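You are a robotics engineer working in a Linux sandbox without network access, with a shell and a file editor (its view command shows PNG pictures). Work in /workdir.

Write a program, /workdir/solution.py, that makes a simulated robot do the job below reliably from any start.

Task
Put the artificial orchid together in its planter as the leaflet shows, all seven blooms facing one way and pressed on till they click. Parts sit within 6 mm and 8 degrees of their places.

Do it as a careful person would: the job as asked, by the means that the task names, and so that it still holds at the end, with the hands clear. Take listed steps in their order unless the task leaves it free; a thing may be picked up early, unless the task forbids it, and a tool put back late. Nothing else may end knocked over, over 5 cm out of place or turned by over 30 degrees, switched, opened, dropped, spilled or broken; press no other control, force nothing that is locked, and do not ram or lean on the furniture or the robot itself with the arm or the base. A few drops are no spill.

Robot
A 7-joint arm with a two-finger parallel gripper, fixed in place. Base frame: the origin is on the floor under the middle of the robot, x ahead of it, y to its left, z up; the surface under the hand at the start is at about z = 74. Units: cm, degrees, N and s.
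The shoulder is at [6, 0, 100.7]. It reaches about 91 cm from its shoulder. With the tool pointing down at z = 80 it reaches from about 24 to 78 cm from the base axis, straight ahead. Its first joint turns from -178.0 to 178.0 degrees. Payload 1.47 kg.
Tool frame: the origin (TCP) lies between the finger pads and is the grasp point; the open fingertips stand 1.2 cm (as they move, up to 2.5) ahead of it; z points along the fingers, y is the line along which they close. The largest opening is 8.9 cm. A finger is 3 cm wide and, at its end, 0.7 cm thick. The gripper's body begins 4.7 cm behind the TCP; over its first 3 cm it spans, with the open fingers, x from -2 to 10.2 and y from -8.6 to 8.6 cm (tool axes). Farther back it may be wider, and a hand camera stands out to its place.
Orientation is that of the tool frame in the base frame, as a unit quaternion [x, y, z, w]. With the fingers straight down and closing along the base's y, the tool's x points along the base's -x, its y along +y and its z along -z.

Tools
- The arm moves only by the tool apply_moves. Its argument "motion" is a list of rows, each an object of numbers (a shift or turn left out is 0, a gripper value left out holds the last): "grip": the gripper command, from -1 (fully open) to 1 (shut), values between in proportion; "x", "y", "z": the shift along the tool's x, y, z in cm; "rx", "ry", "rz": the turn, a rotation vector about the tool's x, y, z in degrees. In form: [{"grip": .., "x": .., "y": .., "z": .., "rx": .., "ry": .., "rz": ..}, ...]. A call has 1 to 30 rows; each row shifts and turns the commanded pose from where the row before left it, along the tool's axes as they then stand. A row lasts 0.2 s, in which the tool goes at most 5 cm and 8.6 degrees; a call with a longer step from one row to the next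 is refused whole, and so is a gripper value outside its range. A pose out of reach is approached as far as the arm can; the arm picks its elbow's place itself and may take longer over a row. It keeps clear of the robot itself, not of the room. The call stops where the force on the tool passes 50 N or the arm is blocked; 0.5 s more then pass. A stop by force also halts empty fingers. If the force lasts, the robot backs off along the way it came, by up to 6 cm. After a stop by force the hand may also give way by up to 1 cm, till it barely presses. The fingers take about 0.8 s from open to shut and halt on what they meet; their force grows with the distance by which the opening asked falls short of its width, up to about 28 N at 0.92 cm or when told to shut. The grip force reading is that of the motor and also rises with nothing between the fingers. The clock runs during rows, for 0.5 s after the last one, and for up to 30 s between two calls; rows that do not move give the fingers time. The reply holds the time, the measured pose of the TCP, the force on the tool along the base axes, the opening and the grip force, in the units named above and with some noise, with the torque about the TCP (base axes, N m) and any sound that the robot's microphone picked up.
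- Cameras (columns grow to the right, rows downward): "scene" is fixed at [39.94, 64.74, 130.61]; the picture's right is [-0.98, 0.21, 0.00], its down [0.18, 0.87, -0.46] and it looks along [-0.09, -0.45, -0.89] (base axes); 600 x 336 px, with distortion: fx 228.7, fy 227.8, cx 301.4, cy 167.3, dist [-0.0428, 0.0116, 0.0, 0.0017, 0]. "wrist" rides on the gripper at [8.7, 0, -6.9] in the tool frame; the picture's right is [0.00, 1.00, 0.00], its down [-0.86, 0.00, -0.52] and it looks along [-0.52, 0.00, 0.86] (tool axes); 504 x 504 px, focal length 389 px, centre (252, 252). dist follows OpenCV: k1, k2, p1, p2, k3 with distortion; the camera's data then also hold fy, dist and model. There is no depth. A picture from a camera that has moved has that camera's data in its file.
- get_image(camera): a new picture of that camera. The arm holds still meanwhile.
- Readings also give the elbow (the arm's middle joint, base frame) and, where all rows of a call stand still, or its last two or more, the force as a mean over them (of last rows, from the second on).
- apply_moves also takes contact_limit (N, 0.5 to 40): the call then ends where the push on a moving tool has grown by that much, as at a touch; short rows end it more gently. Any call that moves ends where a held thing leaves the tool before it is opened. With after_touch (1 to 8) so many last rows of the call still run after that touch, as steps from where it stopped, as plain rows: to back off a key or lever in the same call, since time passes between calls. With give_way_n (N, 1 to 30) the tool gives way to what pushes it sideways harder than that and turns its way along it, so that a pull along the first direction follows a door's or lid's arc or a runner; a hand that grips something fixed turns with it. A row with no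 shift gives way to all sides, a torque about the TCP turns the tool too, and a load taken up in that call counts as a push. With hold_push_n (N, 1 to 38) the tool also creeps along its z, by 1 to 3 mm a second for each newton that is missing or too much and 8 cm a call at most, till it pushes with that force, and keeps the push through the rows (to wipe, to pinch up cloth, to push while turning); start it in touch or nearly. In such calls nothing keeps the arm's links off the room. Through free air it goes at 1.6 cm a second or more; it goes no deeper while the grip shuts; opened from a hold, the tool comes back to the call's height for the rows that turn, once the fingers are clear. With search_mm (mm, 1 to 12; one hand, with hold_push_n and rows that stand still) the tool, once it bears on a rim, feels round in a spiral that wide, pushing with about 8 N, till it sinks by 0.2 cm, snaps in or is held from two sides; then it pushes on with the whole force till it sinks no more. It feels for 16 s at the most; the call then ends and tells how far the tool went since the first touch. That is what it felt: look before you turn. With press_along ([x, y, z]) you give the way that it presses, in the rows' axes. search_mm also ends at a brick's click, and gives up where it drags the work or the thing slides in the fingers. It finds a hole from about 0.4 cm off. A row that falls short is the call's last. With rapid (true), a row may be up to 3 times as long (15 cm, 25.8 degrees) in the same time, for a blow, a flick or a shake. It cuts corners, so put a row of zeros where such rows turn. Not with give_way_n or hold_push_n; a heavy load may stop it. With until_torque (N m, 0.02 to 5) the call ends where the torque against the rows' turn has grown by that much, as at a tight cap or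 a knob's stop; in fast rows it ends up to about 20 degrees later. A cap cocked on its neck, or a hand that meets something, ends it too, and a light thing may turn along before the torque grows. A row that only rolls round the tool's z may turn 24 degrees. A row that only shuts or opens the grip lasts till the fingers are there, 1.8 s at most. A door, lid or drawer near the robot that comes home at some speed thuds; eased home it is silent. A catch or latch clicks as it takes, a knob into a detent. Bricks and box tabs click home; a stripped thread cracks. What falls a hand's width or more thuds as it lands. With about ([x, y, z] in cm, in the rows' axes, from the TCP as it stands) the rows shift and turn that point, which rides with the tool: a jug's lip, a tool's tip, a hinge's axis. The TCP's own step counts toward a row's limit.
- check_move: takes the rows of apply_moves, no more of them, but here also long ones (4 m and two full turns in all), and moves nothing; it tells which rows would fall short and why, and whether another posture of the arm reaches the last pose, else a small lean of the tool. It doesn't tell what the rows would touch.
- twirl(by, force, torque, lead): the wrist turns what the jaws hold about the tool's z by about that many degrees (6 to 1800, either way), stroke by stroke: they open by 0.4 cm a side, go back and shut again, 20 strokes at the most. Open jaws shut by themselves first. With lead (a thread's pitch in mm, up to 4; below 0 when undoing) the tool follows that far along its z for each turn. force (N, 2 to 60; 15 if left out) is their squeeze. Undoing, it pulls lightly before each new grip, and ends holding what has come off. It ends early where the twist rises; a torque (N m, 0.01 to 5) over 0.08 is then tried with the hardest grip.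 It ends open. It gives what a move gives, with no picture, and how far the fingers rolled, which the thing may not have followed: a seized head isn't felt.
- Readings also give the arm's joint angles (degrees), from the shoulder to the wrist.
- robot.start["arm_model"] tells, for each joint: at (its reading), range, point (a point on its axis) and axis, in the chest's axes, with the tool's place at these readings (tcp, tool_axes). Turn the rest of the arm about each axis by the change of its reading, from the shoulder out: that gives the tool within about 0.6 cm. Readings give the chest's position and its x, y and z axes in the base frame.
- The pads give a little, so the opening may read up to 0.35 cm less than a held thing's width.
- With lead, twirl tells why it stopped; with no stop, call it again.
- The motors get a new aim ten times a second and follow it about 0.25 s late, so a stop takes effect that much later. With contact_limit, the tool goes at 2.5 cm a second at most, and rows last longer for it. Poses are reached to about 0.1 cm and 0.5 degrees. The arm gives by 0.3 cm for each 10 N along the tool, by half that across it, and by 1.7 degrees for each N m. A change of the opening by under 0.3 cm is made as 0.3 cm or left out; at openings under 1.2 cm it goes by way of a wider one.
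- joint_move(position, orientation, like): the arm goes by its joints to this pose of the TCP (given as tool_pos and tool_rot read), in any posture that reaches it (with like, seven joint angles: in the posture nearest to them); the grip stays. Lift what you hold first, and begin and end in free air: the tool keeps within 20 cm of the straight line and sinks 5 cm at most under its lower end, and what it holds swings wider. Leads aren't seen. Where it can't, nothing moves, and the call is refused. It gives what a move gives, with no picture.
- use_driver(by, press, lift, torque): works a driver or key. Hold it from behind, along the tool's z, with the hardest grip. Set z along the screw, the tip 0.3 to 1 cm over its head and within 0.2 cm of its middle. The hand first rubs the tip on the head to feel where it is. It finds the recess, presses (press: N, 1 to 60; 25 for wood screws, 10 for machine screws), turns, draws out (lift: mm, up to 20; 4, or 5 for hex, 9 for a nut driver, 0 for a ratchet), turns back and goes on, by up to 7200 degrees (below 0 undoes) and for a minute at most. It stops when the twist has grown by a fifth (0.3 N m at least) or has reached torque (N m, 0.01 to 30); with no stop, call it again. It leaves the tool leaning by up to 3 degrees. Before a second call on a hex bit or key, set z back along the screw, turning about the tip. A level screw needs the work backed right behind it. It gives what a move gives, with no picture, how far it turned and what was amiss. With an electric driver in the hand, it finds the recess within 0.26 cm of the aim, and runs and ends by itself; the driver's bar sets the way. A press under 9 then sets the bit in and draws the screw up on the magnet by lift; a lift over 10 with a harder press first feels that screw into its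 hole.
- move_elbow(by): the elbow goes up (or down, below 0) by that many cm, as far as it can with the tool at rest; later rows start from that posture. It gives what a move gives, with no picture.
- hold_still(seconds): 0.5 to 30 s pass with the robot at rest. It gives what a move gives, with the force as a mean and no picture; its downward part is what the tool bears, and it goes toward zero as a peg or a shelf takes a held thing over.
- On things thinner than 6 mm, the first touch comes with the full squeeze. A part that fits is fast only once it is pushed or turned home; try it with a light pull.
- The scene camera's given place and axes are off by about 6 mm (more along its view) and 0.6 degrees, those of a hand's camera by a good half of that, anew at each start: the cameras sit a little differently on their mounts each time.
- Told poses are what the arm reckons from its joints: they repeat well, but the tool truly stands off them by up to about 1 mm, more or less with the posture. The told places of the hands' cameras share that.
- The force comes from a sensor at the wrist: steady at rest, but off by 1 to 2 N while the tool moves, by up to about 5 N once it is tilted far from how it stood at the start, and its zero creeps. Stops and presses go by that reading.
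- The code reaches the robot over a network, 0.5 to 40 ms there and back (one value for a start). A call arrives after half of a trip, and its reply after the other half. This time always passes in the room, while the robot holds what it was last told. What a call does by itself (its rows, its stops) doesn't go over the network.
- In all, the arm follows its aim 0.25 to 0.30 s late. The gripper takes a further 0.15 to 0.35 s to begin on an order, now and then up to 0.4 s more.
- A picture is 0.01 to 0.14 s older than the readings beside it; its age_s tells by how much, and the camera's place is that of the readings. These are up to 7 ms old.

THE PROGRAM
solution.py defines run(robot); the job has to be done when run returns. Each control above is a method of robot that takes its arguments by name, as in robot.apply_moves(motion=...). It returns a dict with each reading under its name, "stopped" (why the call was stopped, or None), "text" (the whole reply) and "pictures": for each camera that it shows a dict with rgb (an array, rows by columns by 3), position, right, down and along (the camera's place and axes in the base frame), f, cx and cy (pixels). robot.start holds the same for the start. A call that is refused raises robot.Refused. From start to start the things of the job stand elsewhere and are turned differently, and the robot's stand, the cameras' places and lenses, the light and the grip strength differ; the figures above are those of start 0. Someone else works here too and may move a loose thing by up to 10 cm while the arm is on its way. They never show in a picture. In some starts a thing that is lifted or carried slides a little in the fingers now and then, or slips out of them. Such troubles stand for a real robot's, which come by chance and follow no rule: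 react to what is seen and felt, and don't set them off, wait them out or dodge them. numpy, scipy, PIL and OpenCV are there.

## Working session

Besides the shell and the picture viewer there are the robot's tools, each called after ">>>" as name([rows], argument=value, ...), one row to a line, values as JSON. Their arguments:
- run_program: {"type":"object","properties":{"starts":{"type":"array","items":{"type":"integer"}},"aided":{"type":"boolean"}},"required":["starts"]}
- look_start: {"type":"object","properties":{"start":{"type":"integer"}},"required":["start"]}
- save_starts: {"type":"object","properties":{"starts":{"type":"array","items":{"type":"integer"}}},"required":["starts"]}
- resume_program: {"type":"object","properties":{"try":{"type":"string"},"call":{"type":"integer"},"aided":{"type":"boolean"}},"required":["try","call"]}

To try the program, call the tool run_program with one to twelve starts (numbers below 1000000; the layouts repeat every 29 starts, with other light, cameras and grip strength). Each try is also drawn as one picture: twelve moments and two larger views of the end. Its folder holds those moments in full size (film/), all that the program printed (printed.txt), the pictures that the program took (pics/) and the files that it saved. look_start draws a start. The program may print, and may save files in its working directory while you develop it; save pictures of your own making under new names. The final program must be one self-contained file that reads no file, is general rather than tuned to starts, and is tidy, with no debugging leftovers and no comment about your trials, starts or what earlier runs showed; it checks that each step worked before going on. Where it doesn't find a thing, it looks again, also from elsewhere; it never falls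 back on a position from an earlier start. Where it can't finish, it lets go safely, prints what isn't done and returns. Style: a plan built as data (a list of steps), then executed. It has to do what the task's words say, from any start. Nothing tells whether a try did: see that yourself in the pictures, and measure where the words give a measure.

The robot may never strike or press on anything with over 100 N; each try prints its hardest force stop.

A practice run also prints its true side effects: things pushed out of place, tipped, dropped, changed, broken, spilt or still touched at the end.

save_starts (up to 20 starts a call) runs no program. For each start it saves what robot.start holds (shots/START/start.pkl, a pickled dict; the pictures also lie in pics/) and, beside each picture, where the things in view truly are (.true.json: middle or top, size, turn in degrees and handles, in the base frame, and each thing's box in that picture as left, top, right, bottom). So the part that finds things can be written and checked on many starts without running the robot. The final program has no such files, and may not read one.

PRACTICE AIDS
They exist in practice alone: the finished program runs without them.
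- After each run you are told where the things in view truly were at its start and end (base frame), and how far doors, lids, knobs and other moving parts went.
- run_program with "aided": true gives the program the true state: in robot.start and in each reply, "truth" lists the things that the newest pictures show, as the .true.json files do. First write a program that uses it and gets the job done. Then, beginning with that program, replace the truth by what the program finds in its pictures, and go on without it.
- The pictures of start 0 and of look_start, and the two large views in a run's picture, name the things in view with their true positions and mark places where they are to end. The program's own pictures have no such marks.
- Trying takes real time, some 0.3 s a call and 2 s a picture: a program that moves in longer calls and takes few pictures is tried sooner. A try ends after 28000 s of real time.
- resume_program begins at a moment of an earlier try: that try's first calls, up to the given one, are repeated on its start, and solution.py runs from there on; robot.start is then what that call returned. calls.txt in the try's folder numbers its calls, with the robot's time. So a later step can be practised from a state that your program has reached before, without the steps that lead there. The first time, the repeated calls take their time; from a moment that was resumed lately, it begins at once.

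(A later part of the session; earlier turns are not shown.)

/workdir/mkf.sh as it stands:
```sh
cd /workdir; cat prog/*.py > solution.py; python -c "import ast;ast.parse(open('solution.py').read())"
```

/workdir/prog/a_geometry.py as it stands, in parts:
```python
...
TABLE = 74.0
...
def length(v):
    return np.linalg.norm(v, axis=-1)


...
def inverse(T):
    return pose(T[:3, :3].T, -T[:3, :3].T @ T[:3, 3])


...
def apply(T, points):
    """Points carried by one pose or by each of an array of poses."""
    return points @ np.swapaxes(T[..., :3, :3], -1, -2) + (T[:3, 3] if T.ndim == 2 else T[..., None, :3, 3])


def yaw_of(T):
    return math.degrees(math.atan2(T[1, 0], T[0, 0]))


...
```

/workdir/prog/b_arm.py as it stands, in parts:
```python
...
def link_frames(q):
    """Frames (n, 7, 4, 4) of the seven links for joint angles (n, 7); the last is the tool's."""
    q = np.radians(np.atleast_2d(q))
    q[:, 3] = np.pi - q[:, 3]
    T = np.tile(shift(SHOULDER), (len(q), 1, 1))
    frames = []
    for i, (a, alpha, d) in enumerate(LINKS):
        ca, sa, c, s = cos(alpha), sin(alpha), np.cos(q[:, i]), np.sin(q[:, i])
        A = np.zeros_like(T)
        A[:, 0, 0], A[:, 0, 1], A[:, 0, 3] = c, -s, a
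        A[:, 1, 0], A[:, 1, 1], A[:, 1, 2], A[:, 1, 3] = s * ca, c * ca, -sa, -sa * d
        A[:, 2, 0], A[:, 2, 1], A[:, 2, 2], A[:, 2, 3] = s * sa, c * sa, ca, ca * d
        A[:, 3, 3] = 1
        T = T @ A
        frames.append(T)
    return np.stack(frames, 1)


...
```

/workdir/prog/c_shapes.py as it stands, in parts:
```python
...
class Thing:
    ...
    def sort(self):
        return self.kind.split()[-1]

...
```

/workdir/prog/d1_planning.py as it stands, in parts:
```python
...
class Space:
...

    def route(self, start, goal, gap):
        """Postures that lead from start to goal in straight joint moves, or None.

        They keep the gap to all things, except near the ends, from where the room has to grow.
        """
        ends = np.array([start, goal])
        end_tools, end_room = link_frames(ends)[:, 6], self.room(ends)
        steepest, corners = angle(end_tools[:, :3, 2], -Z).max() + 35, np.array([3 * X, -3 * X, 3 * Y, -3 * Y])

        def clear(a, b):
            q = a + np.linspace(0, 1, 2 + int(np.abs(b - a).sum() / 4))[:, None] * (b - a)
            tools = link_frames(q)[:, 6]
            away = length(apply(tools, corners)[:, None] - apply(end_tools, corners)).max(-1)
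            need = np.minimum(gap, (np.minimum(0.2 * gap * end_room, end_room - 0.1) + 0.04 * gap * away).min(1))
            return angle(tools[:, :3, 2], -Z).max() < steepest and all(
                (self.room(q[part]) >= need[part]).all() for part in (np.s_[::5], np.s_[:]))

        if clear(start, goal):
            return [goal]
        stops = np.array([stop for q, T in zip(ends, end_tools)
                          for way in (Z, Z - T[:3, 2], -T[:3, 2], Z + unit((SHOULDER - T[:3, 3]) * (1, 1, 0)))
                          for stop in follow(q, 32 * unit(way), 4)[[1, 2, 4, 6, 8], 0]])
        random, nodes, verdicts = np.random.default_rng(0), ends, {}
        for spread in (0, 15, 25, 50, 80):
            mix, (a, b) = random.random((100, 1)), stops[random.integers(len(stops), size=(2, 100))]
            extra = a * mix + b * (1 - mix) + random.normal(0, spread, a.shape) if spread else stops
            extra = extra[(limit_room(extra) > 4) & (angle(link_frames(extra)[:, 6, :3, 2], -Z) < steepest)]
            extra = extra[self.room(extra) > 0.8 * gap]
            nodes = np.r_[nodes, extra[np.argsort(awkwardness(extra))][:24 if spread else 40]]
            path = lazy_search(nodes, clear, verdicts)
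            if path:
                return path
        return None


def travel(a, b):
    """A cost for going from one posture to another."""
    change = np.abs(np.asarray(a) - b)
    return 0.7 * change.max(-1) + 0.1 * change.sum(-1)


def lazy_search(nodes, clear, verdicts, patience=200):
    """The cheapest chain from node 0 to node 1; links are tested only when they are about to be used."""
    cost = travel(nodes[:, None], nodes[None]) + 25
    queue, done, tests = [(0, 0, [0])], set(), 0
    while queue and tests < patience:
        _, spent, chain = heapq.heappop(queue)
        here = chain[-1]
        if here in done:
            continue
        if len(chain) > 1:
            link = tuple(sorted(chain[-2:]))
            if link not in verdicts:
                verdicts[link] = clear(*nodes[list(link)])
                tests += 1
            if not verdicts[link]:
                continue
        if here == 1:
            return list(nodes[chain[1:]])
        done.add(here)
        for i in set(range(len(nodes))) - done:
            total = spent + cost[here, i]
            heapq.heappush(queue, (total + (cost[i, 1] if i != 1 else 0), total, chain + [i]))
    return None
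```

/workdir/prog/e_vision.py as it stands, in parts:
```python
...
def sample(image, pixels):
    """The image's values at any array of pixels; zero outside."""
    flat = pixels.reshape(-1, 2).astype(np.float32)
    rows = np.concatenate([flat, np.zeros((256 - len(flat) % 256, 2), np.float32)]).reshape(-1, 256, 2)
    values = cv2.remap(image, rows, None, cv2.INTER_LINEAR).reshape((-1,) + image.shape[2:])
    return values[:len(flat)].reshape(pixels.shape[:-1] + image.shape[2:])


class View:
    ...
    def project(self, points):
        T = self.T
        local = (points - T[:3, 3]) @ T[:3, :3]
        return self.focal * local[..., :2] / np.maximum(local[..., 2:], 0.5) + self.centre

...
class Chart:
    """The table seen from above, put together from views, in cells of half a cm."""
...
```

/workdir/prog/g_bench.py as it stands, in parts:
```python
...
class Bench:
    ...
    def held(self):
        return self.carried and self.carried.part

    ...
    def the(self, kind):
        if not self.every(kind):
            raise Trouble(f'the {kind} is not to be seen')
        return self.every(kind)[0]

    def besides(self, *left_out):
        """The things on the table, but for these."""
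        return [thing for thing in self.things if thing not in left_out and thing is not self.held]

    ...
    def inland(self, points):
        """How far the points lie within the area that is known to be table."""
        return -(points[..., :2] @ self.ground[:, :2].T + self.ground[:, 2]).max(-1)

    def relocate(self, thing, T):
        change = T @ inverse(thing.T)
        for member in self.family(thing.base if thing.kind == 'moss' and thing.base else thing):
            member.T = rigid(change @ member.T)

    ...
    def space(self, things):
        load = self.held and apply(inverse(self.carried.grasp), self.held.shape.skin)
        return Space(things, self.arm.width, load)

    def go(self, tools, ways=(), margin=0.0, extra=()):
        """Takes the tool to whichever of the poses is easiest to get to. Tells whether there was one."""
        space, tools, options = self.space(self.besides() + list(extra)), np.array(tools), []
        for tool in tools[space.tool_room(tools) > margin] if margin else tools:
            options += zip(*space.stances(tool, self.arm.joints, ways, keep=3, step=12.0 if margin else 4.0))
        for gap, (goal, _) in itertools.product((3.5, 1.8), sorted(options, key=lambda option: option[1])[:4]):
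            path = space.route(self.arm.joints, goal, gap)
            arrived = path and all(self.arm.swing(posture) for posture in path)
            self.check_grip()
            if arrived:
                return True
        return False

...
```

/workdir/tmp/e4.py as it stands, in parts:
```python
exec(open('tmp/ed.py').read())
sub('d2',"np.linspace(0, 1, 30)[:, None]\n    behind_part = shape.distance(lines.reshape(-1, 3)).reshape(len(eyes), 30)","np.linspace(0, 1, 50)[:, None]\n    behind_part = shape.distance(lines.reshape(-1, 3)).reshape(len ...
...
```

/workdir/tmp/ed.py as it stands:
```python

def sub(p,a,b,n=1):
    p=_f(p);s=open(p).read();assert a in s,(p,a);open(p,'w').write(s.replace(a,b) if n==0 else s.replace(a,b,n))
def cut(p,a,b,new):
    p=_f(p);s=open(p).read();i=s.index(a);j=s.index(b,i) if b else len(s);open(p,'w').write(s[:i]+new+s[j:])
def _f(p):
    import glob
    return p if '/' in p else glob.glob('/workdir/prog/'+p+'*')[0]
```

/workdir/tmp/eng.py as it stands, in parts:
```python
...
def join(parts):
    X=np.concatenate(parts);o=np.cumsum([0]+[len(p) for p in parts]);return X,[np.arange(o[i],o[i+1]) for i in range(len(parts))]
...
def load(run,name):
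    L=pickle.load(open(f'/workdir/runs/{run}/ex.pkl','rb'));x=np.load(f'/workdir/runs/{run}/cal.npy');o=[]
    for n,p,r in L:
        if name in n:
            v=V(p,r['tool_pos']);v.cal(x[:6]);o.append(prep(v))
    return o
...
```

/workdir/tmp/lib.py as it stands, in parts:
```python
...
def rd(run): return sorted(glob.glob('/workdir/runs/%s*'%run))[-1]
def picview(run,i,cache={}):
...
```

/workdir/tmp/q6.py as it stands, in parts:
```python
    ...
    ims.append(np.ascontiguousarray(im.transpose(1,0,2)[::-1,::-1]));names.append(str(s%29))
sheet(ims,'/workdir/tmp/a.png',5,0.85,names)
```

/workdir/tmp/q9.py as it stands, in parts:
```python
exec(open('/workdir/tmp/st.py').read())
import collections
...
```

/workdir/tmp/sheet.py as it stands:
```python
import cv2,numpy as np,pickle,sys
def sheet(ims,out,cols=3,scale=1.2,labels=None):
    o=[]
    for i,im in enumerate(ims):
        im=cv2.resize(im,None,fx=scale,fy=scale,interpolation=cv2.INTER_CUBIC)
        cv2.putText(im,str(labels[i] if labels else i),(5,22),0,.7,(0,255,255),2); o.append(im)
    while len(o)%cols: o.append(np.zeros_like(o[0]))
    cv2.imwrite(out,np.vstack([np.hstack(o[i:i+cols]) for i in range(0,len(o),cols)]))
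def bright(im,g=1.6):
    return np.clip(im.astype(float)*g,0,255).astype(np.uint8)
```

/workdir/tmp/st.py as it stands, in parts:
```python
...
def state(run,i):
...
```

```bash
cd /workdir && cat tmp/st.py; sed -n 120,140p src/log.py
```

```text
exec(open('/workdir/tmp/lib.py').read())
import io
_src=open('/workdir/src/log.py').read();exec(_src[_src.index('class _U('):_src.index('import io')])
def state(run,i):
    run=run.replace('/','_start');P=pickle.load(open(rd(run)+'/pics.pkl','rb'))[i]
    class R: start=P[2]
    j=Job(R);d,g=_U(io.BytesIO(P[6])).load();j.__dict__.update(d);j.arm.grip=g
    if hasattr(j.ground,'points'): j.ground=ConvexHull(j.ground.points).equations
    for t in j.things: t.__dict__.setdefault('missed',[])
    if j.carried: j.carried.__dict__.setdefault('blind',False);j.carried.__dict__.setdefault('attempts',0)
    return j
    n,p,r,(m,g,th),tr,call=pickle.load(open(sorted(glob.glob('/workdir/runs/%s*'%run))[-1]+'/pics.pkl','rb'))[i][:6]
    j.camera.mount,j.camera.gain=m,g;j.things=[Thing(k,T) for k,T in th];j.sweeps=j.calibrated=1;j.arm.grip=1.;_L['job']=j
    t=min([t for t in j.things if isinstance(t.shape,Part) or t.kind=="moss"],key=lambda t:length(t.middle-j.arm.tool[:3,3]))
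    j.carried=Transfer(t,grasps_of(t.kind)[fam],inverse(t.T)@j.arm.tool,None,0);return j
def say(j,tag):
    r=j.arm.reading;print(f"{tag}: t={r['time_s']} F={r['force']} w={r['gripper_width']}",
        [l[:260] for l in r['text'].split('\n') if not l.startswith(('time_s','tool_','force','wrist_t','gripper_w','grasp_f','joint ang','elbow','chest','joints allow','mean force'))] or '')
```

```bash
cd /workdir && cat tmp/lib.py | head -40; cat > tmp/edge.py <<'E'
exec(open('/workdir/tmp/st.py').read())
import sys
tiles=[]
for s in sys.argv[1:]:
    P=pickle.load(open(rd(s.replace('/','_start'))+'/pics.pkl','rb'))
    j=state(s,11)
    views=[picview(s.replace('/','_start'),i) for i in range(9)]
    pts=np.stack(np.broadcast_arrays(Chart.XS,Chart.YS[:,None],74.),-1)
    tot=np.zeros(pts.shape,np.float32);seen=np.zeros(pts.shape[:2],np.float32)
    for v in views:
        px=v.project(pts);free=(~v.fingers).astype(np.float32)
        tot+=sample(v.raw*free[...,None],px);seen+=sample(free,px)
    im=np.ascontiguousarray((tot/np.maximum(seen,.01)[...,None]).clip(0,255).astype(np.uint8)[...,::-1])
    m=(np.abs(j.inland(pts))<0.3);im[m]=(0,255,255)
    L=j.the('leaflet').T
    print(s,'leaflet yaw %.0f'%yaw_of(L),'origin in leaflet frame',apply(inverse(L),np.zeros(3)).round(1))
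    tiles.append(im[::-1])
cv2.imwrite('/workdir/tmp/a.png',np.vstack([np.hstack(tiles[:4]),np.hstack(tiles[4:8])]))
E
python tmp/edge.py 050/100 050/101 050/102 050/103 050/104 050/105 050/106 050/107
```

```text
import glob,json,pickle,sys,time
for _f in sorted(glob.glob('/workdir/prog/*.py')): exec(compile(open(_f).read(),_f,'exec'))
sys.path.insert(0,'/workdir/tmp')
from sheet import sheet
def rundir(s): return sorted(glob.glob(f'/workdir/runs/0[12][0189]_start{s}/ex.pkl'))[-1][:-7]
def rawlog(s): return pickle.load(open(rundir(s)+'/ex.pkl','rb'))
def truth_of(s): return pickle.load(open(rundir(s)+'/truth.pkl','rb'))
NAME={'stone planter':'planter','moss block':'moss','leaf block':'leaf rack','spike block':'spike rack','bloom peg block':'bloom rack','leaflet':'leaflet','long leaf':'long leaf','short leaf':'short leaf','short flower spike':'short spike','tall flower spike':'tall spike','orchid bloom':'bloom'}
def views_of(L,cam=None):
    cam=cam or Camera();V=[]
    for n,p,r in L:
        v=View(cam,p,r['tool_pos'],r['gripper_width']);v.name=n;V.append(v)
    return cam,V
def draw(v,things,S=1,g=.7,pts=()):
    im=cv2.resize(((np.clip(v.image[:,:,::-1],0,255)/255.)**g*255).astype('u1'),None,fx=S,fy=S,interpolation=cv2.INTER_CUBIC)
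    for t in things:
        if t.kind=='room' or np.dot(t.middle-v.T[:3,3],v.T[:3,2])<3: continue
        for c,p,n in Sight(v,t,[]).expected(t.T):
            for q in v.project(apply(t.T,p)):
                if np.abs(q).max()<2000: cv2.circle(im,(int((q[0]+.5)*S),int((q[1]+.5)*S)),1 if S>1 else 0,(0,0,255) if 'short' not in t.kind else (255,255,0),-1)
    for q in pts: cv2.circle(im,(int((q[0]+.5)*S),int((q[1]+.5)*S)),1,(255,0,0),-1)
    return im
def crop(v,t,things,S=3,R=None):
    im=draw(v,things,S);c=(v.project(t.middle)*S).astype(int);R=R or 200
    im=cv2.copyMakeBorder(im,R,R,R,R,0);c=np.clip(c,0,504*S)
    return im[c[1]:c[1]+2*R,c[0]:c[0]+2*R]
def central(V,t): return sorted(V,key=lambda v:length(v.project(t.middle)-(252,200))+1000*(np.dot(t.middle-v.T[:3,3],v.T[:3,2])<3))
def loadblk(s,name='blk'):
    cam,V=views_of(rawlog(s));cam.mount,cam.gain,th=pickle.load(open(f'/workdir/tmp/{name}{s}.pkl','rb'))
    return cam,V,[v for v in V if v.name=='survey'],[Thing(k,T) for k,T in th]

def rd(run): return sorted(glob.glob('/workdir/runs/%s*'%run))[-1]
def picview(run,i,cache={}):
    d=rd(run)
    if d not in cache: cache[d]=pickle.load(open(d+'/pics.pkl','rb'))
    n,p,r,(m,g,th),tr,call=cache[d][i][:6]
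    F=sorted(glob.glob(d+'/pics/*_wrist.png'),key=lambda f:int(f.split('/')[-1].split('_')[0]))[1:]
    p=dict(p,rgb=cv2.imread(F[i])[:,:,::-1])
    cam=Camera();cam.mount,cam.gain=m,g
    v=View(cam,p,r['tool_pos'],r['gripper_width']);v.name=n;v.truth=tr;v.reading=r;v.call=callTraceback (most recent call last):
  File "/workdir/tmp/edge.py", line 11, in <module>
    px=v.project(pts);free=(~v.fingers).astype(np.float32)
       ^^^^^^^^^
AttributeError: 'tuple' object has no attribute 'project'
```

View /workdir/tmp/a.png

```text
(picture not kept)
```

```bash
cd /workdir && cat > tmp/edge.py <<'E'
exec(open('/workdir/tmp/st.py').read())
import sys
from multiprocessing import Pool
def one(s):
    P=pickle.load(open(rd(s.replace('/','_start'))+'/pics.pkl','rb'))
    j=state(s,11)
    views=[picview(s.replace('/','_start'),i)[0] for i in range(9)]
    pts=np.stack(np.broadcast_arrays(Chart.XS,Chart.YS[:,None],74.),-1)
    tot=np.zeros(pts.shape,np.float32);seen=np.zeros(pts.shape[:2],np.float32)
    for v in views:
        px=v.project(pts);free=(~v.fingers).astype(np.float32)
        tot+=sample(v.raw*free[...,None],px);seen+=sample(free,px)
    im=np.ascontiguousarray((tot/np.maximum(seen,.01)[...,None]).clip(0,255).astype(np.uint8)[...,::-1])
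    m=(np.abs(j.inland(pts))<0.3);im[m]=(0,255,255)
    L=j.the('leaflet').T;out=[s+' leaflet yaw %.0f'%yaw_of(L)+str(apply(inverse(L),np.zeros(3)).round(1))]
    for i in range(len(P)-1):
        if P[i][0]=='pick' and P[i+1][0]=='sight':
            k=state(s,i)
            if not k.held: continue
            goal=np.array(P[i+1][2]['joint angles'],float)
            sp=k.space(k.besides());path=sp.route(k.arm.joints,goal,3.5) or sp.route(k.arm.joints,goal,1.8)
            if not path: continue
            q=[k.arm.joints]+path
            q=np.concatenate([np.linspace(a,b,20) for a,b in zip(q,q[1:])])
            p=link_frames(q)[:,6,:3,3]
            c={'bloom':(255,0,255),'leaf':(0,255,0),'spike':(255,255,0),'moss':(0,0,255)}[k.held.sort]
            cv2.polylines(im,[((p[:,:2]-(-30,-100))/.5).astype(np.int32)],False,c,1)
            out.append('%s%d/%d/%d'%(k.held.sort[0],length(np.diff(p,axis=0)).sum(),p[:,2].max()-74,j.inland(p).min()))
    return im[::-1][20:330],' '.join(out)
R=Pool(4).map(one,sys.argv[1:]);tiles=[r[0] for r in R]
for r in R: print(r[1])
cv2.imwrite('/workdir/tmp/a.png',np.vstack([np.hstack(tiles[:4]),np.hstack(tiles[4:8])]))
E
python tmp/edge.py 050/100 050/101 050/102 050/103 050/104 050/105 050/106 050/107
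```

```text
050/100 leaflet yaw 3[-71.7  -0.4 -74.3] m26/18/6 l46/24/11 l39/22/-1 l91/35/-3 l101/32/0 l50/30/11 s64/29/3 b76/34/3 b47/27/3 b74/43/10 s41/32/11 b68/44/3 b42/36/10 b73/41/4 b47/40/10
050/101 leaflet yaw 39[-87.9 -19.7 -74.5] m13/17/7 l20/24/1 l77/37/0 l64/37/0 l92/47/3 l55/38/4 l72/26/2 l56/35/-2 s119/53/1 b67/35/4 b63/38/3 b72/38/3 s41/31/13 b60/38/8 b42/36/3 b62/41/8 b82/52/2
050/102 leaflet yaw -2[-73.3  -4.2 -74.4] m33/20/2 l34/23/11 l62/34/-2 l68/34/1 l50/21/0 s53/29/8 b92/41/2 b62/32/2 b72/40/6 b57/33/15 s56/48/9 b54/37/6 b62/41/8 b60/38/2 b75/51/13
050/103 leaflet yaw -4[-69.4  -1.  -75.1] m13/17/4 l60/42/16 l59/23/0 l98/46/-3 l90/45/-1 l35/24/-4 l54/28/-4 s60/32/1 b52/32/9 b42/27/3 b64/35/3 s57/48/8 b62/40/10 b44/37/3 b63/41/5 b67/46/2
050/104 leaflet yaw 6[-75.1   0.7 -74.5] m26/18/5 l73/36/2 l59/41/23 l54/32/1 l46/23/4 l89/34/-9 s64/36/1 b56/30/4 b50/31/4 b54/38/11 s38/39/14 b52/38/3 b53/41/5 b47/39/9 b77/51/3
050/105 leaflet yaw 40[-78.4  -1.6 -74.6] m30/18/4 l50/26/-1 l48/21/-1 l64/30/10 l36/21/3 l64/42/17 s60/35/2 b60/34/12 b40/27/6 b62/35/5 s59/48/7 b53/35/10 b48/33/3 b60/40/8 b56/41/4
050/106 leaflet yaw 49[-74.   21.2 -74.4] m27/19/4 l23/22/0 l133/46/-15 l47/31/-2 l77/42/-14 l71/40/3 l38/27/6 s74/35/2 b71/34/10 b55/34/8 b72/35/5 s47/38/13 b58/42/15 b87/55/-6 b68/48/9 b58/43/2
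050/107 leaflet yaw 50[-86.7  15.3 -74.6] m29/18/6 l27/24/6 l96/34/-1 l67/28/1 l73/29/3 l43/28/2 s69/28/1 b42/30/7 b42/31/6 b62/43/12 s82/45/4 b48/35/4 b52/37/-8 b49/38/1 b53/37/0
```

View /workdir/tmp/a.png

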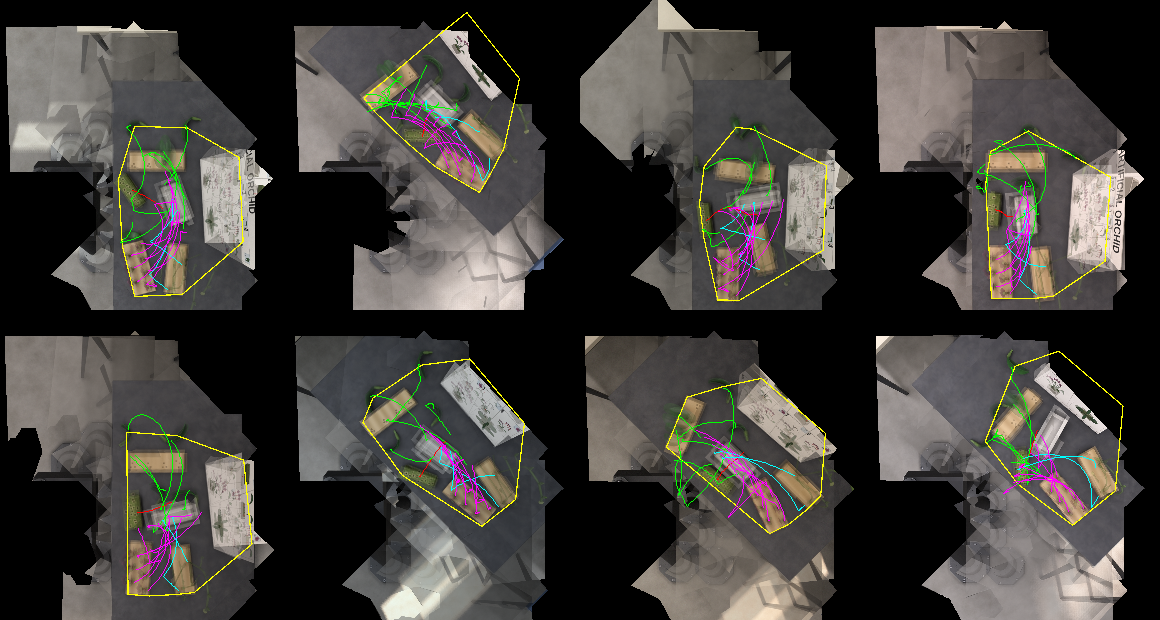

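```bash
cd /workdir && python - <<'E'
exec(open('tmp/ed.py').read())
sub('d1','''    def route(self, start, goal, gap):
        """Postures that lead from start to goal in straight joint moves, or None.

        They keep the gap to all things, except near the ends, from where the room has to grow.
        """''','''    def route(self, start, goal, gap, risk=None):
        """Postures that lead from start to goal in straight joint moves, or None.

        They keep the gap to all things, except near the ends, from where the room has to grow.
        risk, if given, tells for any places of the tool what each cm of way costs there.
        """''')
sub('d1','''        if clear(start, goal):
            return [goal]
''','''        if not risk and clear(start, goal):
            return [goal]
''')
sub('d1','''            path = lazy_search(nodes, clear, verdicts)
''','''            path = lazy_search(nodes, link_costs(nodes, risk), clear, verdicts)
''')
sub('d1','''def lazy_search(nodes, clear, verdicts, patience=200):
    """The cheapest chain from node 0 to node 1; links are tested only when they are about to be used."""
    cost = travel(nodes[:, None], nodes[None]) + 25
''','''def link_costs(nodes, risk):
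    """The cost of the straight joint move from each of the postures to each other one."""
    cost = travel(nodes[:, None], nodes[None]) + 25
    if risk:
        q = np.linspace(*np.broadcast_arrays(nodes[:, None], nodes[None]), 6)
        way = link_frames(q.reshape(-1, 7))[:, 6, :3, 3].reshape(q.shape[:3] + (3,))
        cost += (length(way[1:] - way[:-1]) * risk((way[1:] + way[:-1]) / 2)).sum(0)
    return cost


def lazy_search(nodes, cost, clear, verdicts, patience=200):
    """The cheapest chain from node 0 to node 1; links are tested only when they are about to be used."""
''')
sub('g_','''    def relocate(self, thing, T):''','''    def risk(self, points):
        """A cost for carrying a part at these points: it grows with the height and towards the table's edge."""
        return 0.2 * np.maximum(0, 4 + 0.4 * (points[..., 2] - TABLE) - self.inland(points))

    def relocate(self, thing, T):''')
sub('g_','''space.route(self.arm.joints, goal, gap)''','''space.route(self.arm.joints, goal, gap, self.held and self.risk)''')
E
cat > tmp/risk.py <<'E'
exec(open('/workdir/tmp/st.py').read())
import sys
from multiprocessing import Pool
W=[0,1,3,8]
def one(s):
    P=pickle.load(open(rd(s.replace('/','_start'))+'/pics.pkl','rb'));out=[]
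    for i in range(len(P)-1):
        if P[i][0]=='pick' and P[i+1][0]=='sight':
            k=state(s,i)
            if not k.held: continue
            goal=np.array(P[i+1][2]['joint angles'],float);row=[]
            for w in W:
                rk=(lambda p:w*k.risk(p)) if w else None;t0=time.process_time()
                sp=k.space(k.besides());path=sp.route(k.arm.joints,goal,3.5,rk);g=0
                if not path: path=sp.route(k.arm.joints,goal,1.8,rk);g=1
                if not path: row.append([np.nan]*8);continue
                q=[k.arm.joints]+path
                q=np.concatenate([np.linspace(a,b,20) for a,b in zip(q,q[1:])])
                p=link_frames(q)[:,6,:3,3];d=length(np.diff(p,axis=0));r=k.risk(p[1:])
                row.append([d.sum(),(d*r).sum(),(d*r).sum()/d.sum(),p[:,2].max()-74,(d*(k.inland(p[1:])<0)).sum(),len(path),g,time.process_time()-t0])
            out.append((k.held.sort,row))
    return out
R=sum(Pool(4).map(one,sys.argv[1:]),[])
np.set_printoptions(precision=2,suppress=True,linewidth=150)
print('len  risksum riskmean  maxh  outside  links narrow cpu')
for sort in ('bloom','leaf','spike'):
    A=np.array([r for s,r in R if s==sort]);print(sort,len(A),np.isnan(A[...,0]).sum(0));print(np.nanmean(A,0))
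E
nproc; time python tmp/risk.py 050/100 050/101 050/102 050/103 050/104 050/105 050/106 050/107 050/108 050/109 050/110 050/121
```

```text
2
len  risksum riskmean  maxh  outside  links narrow cpu
bloom 86 [0 0 0 0]
[[59.49 35.45  0.57 38.33  0.68  2.27  0.    0.88]
 [57.78 23.66  0.41 38.35  0.56  2.45  0.    0.91]
 [57.47 21.9   0.38 38.1   0.56  2.53  0.    0.86]
 [57.99 21.23  0.37 38.48  0.56  2.56  0.    0.82]]
leaf 67 [0 0 0 0]
[[58.95 54.61  0.81 31.35  4.82  2.34  0.    1.24]
 [55.67 32.62  0.58 29.6   2.32  2.51  0.    1.24]
 [56.27 30.83  0.54 30.03  2.23  2.58  0.    1.25]
 [57.59 29.77  0.51 30.53  2.21  2.67  0.    1.24]]
spike 24 [0 0 0 0]
[[64.51 50.47  0.67 39.83  2.22  2.54  0.    1.18]
 [59.37 19.93  0.3  38.9   0.    2.79  0.    1.13]
 [60.35 18.06  0.28 39.93  0.    2.75  0.    1.04]
 [60.09 16.79  0.26 40.17  0.    2.88  0.    0.96]]
real	7m32.729s
user	14m26.949s
sys	0m4.069s
```

```bash
cd /workdir && python - <<'E'
exec(open('tmp/ed.py').read())
sub('g_','return 0.2 * np.maximum(0, 4 + 0.4','return 0.4 * np.maximum(0, 4 + 0.4')
E
sh mkf.sh; awk 'length>120' solution.py | wc -l; cp -r prog tmp/bak/prog_052
```

```text
0
```

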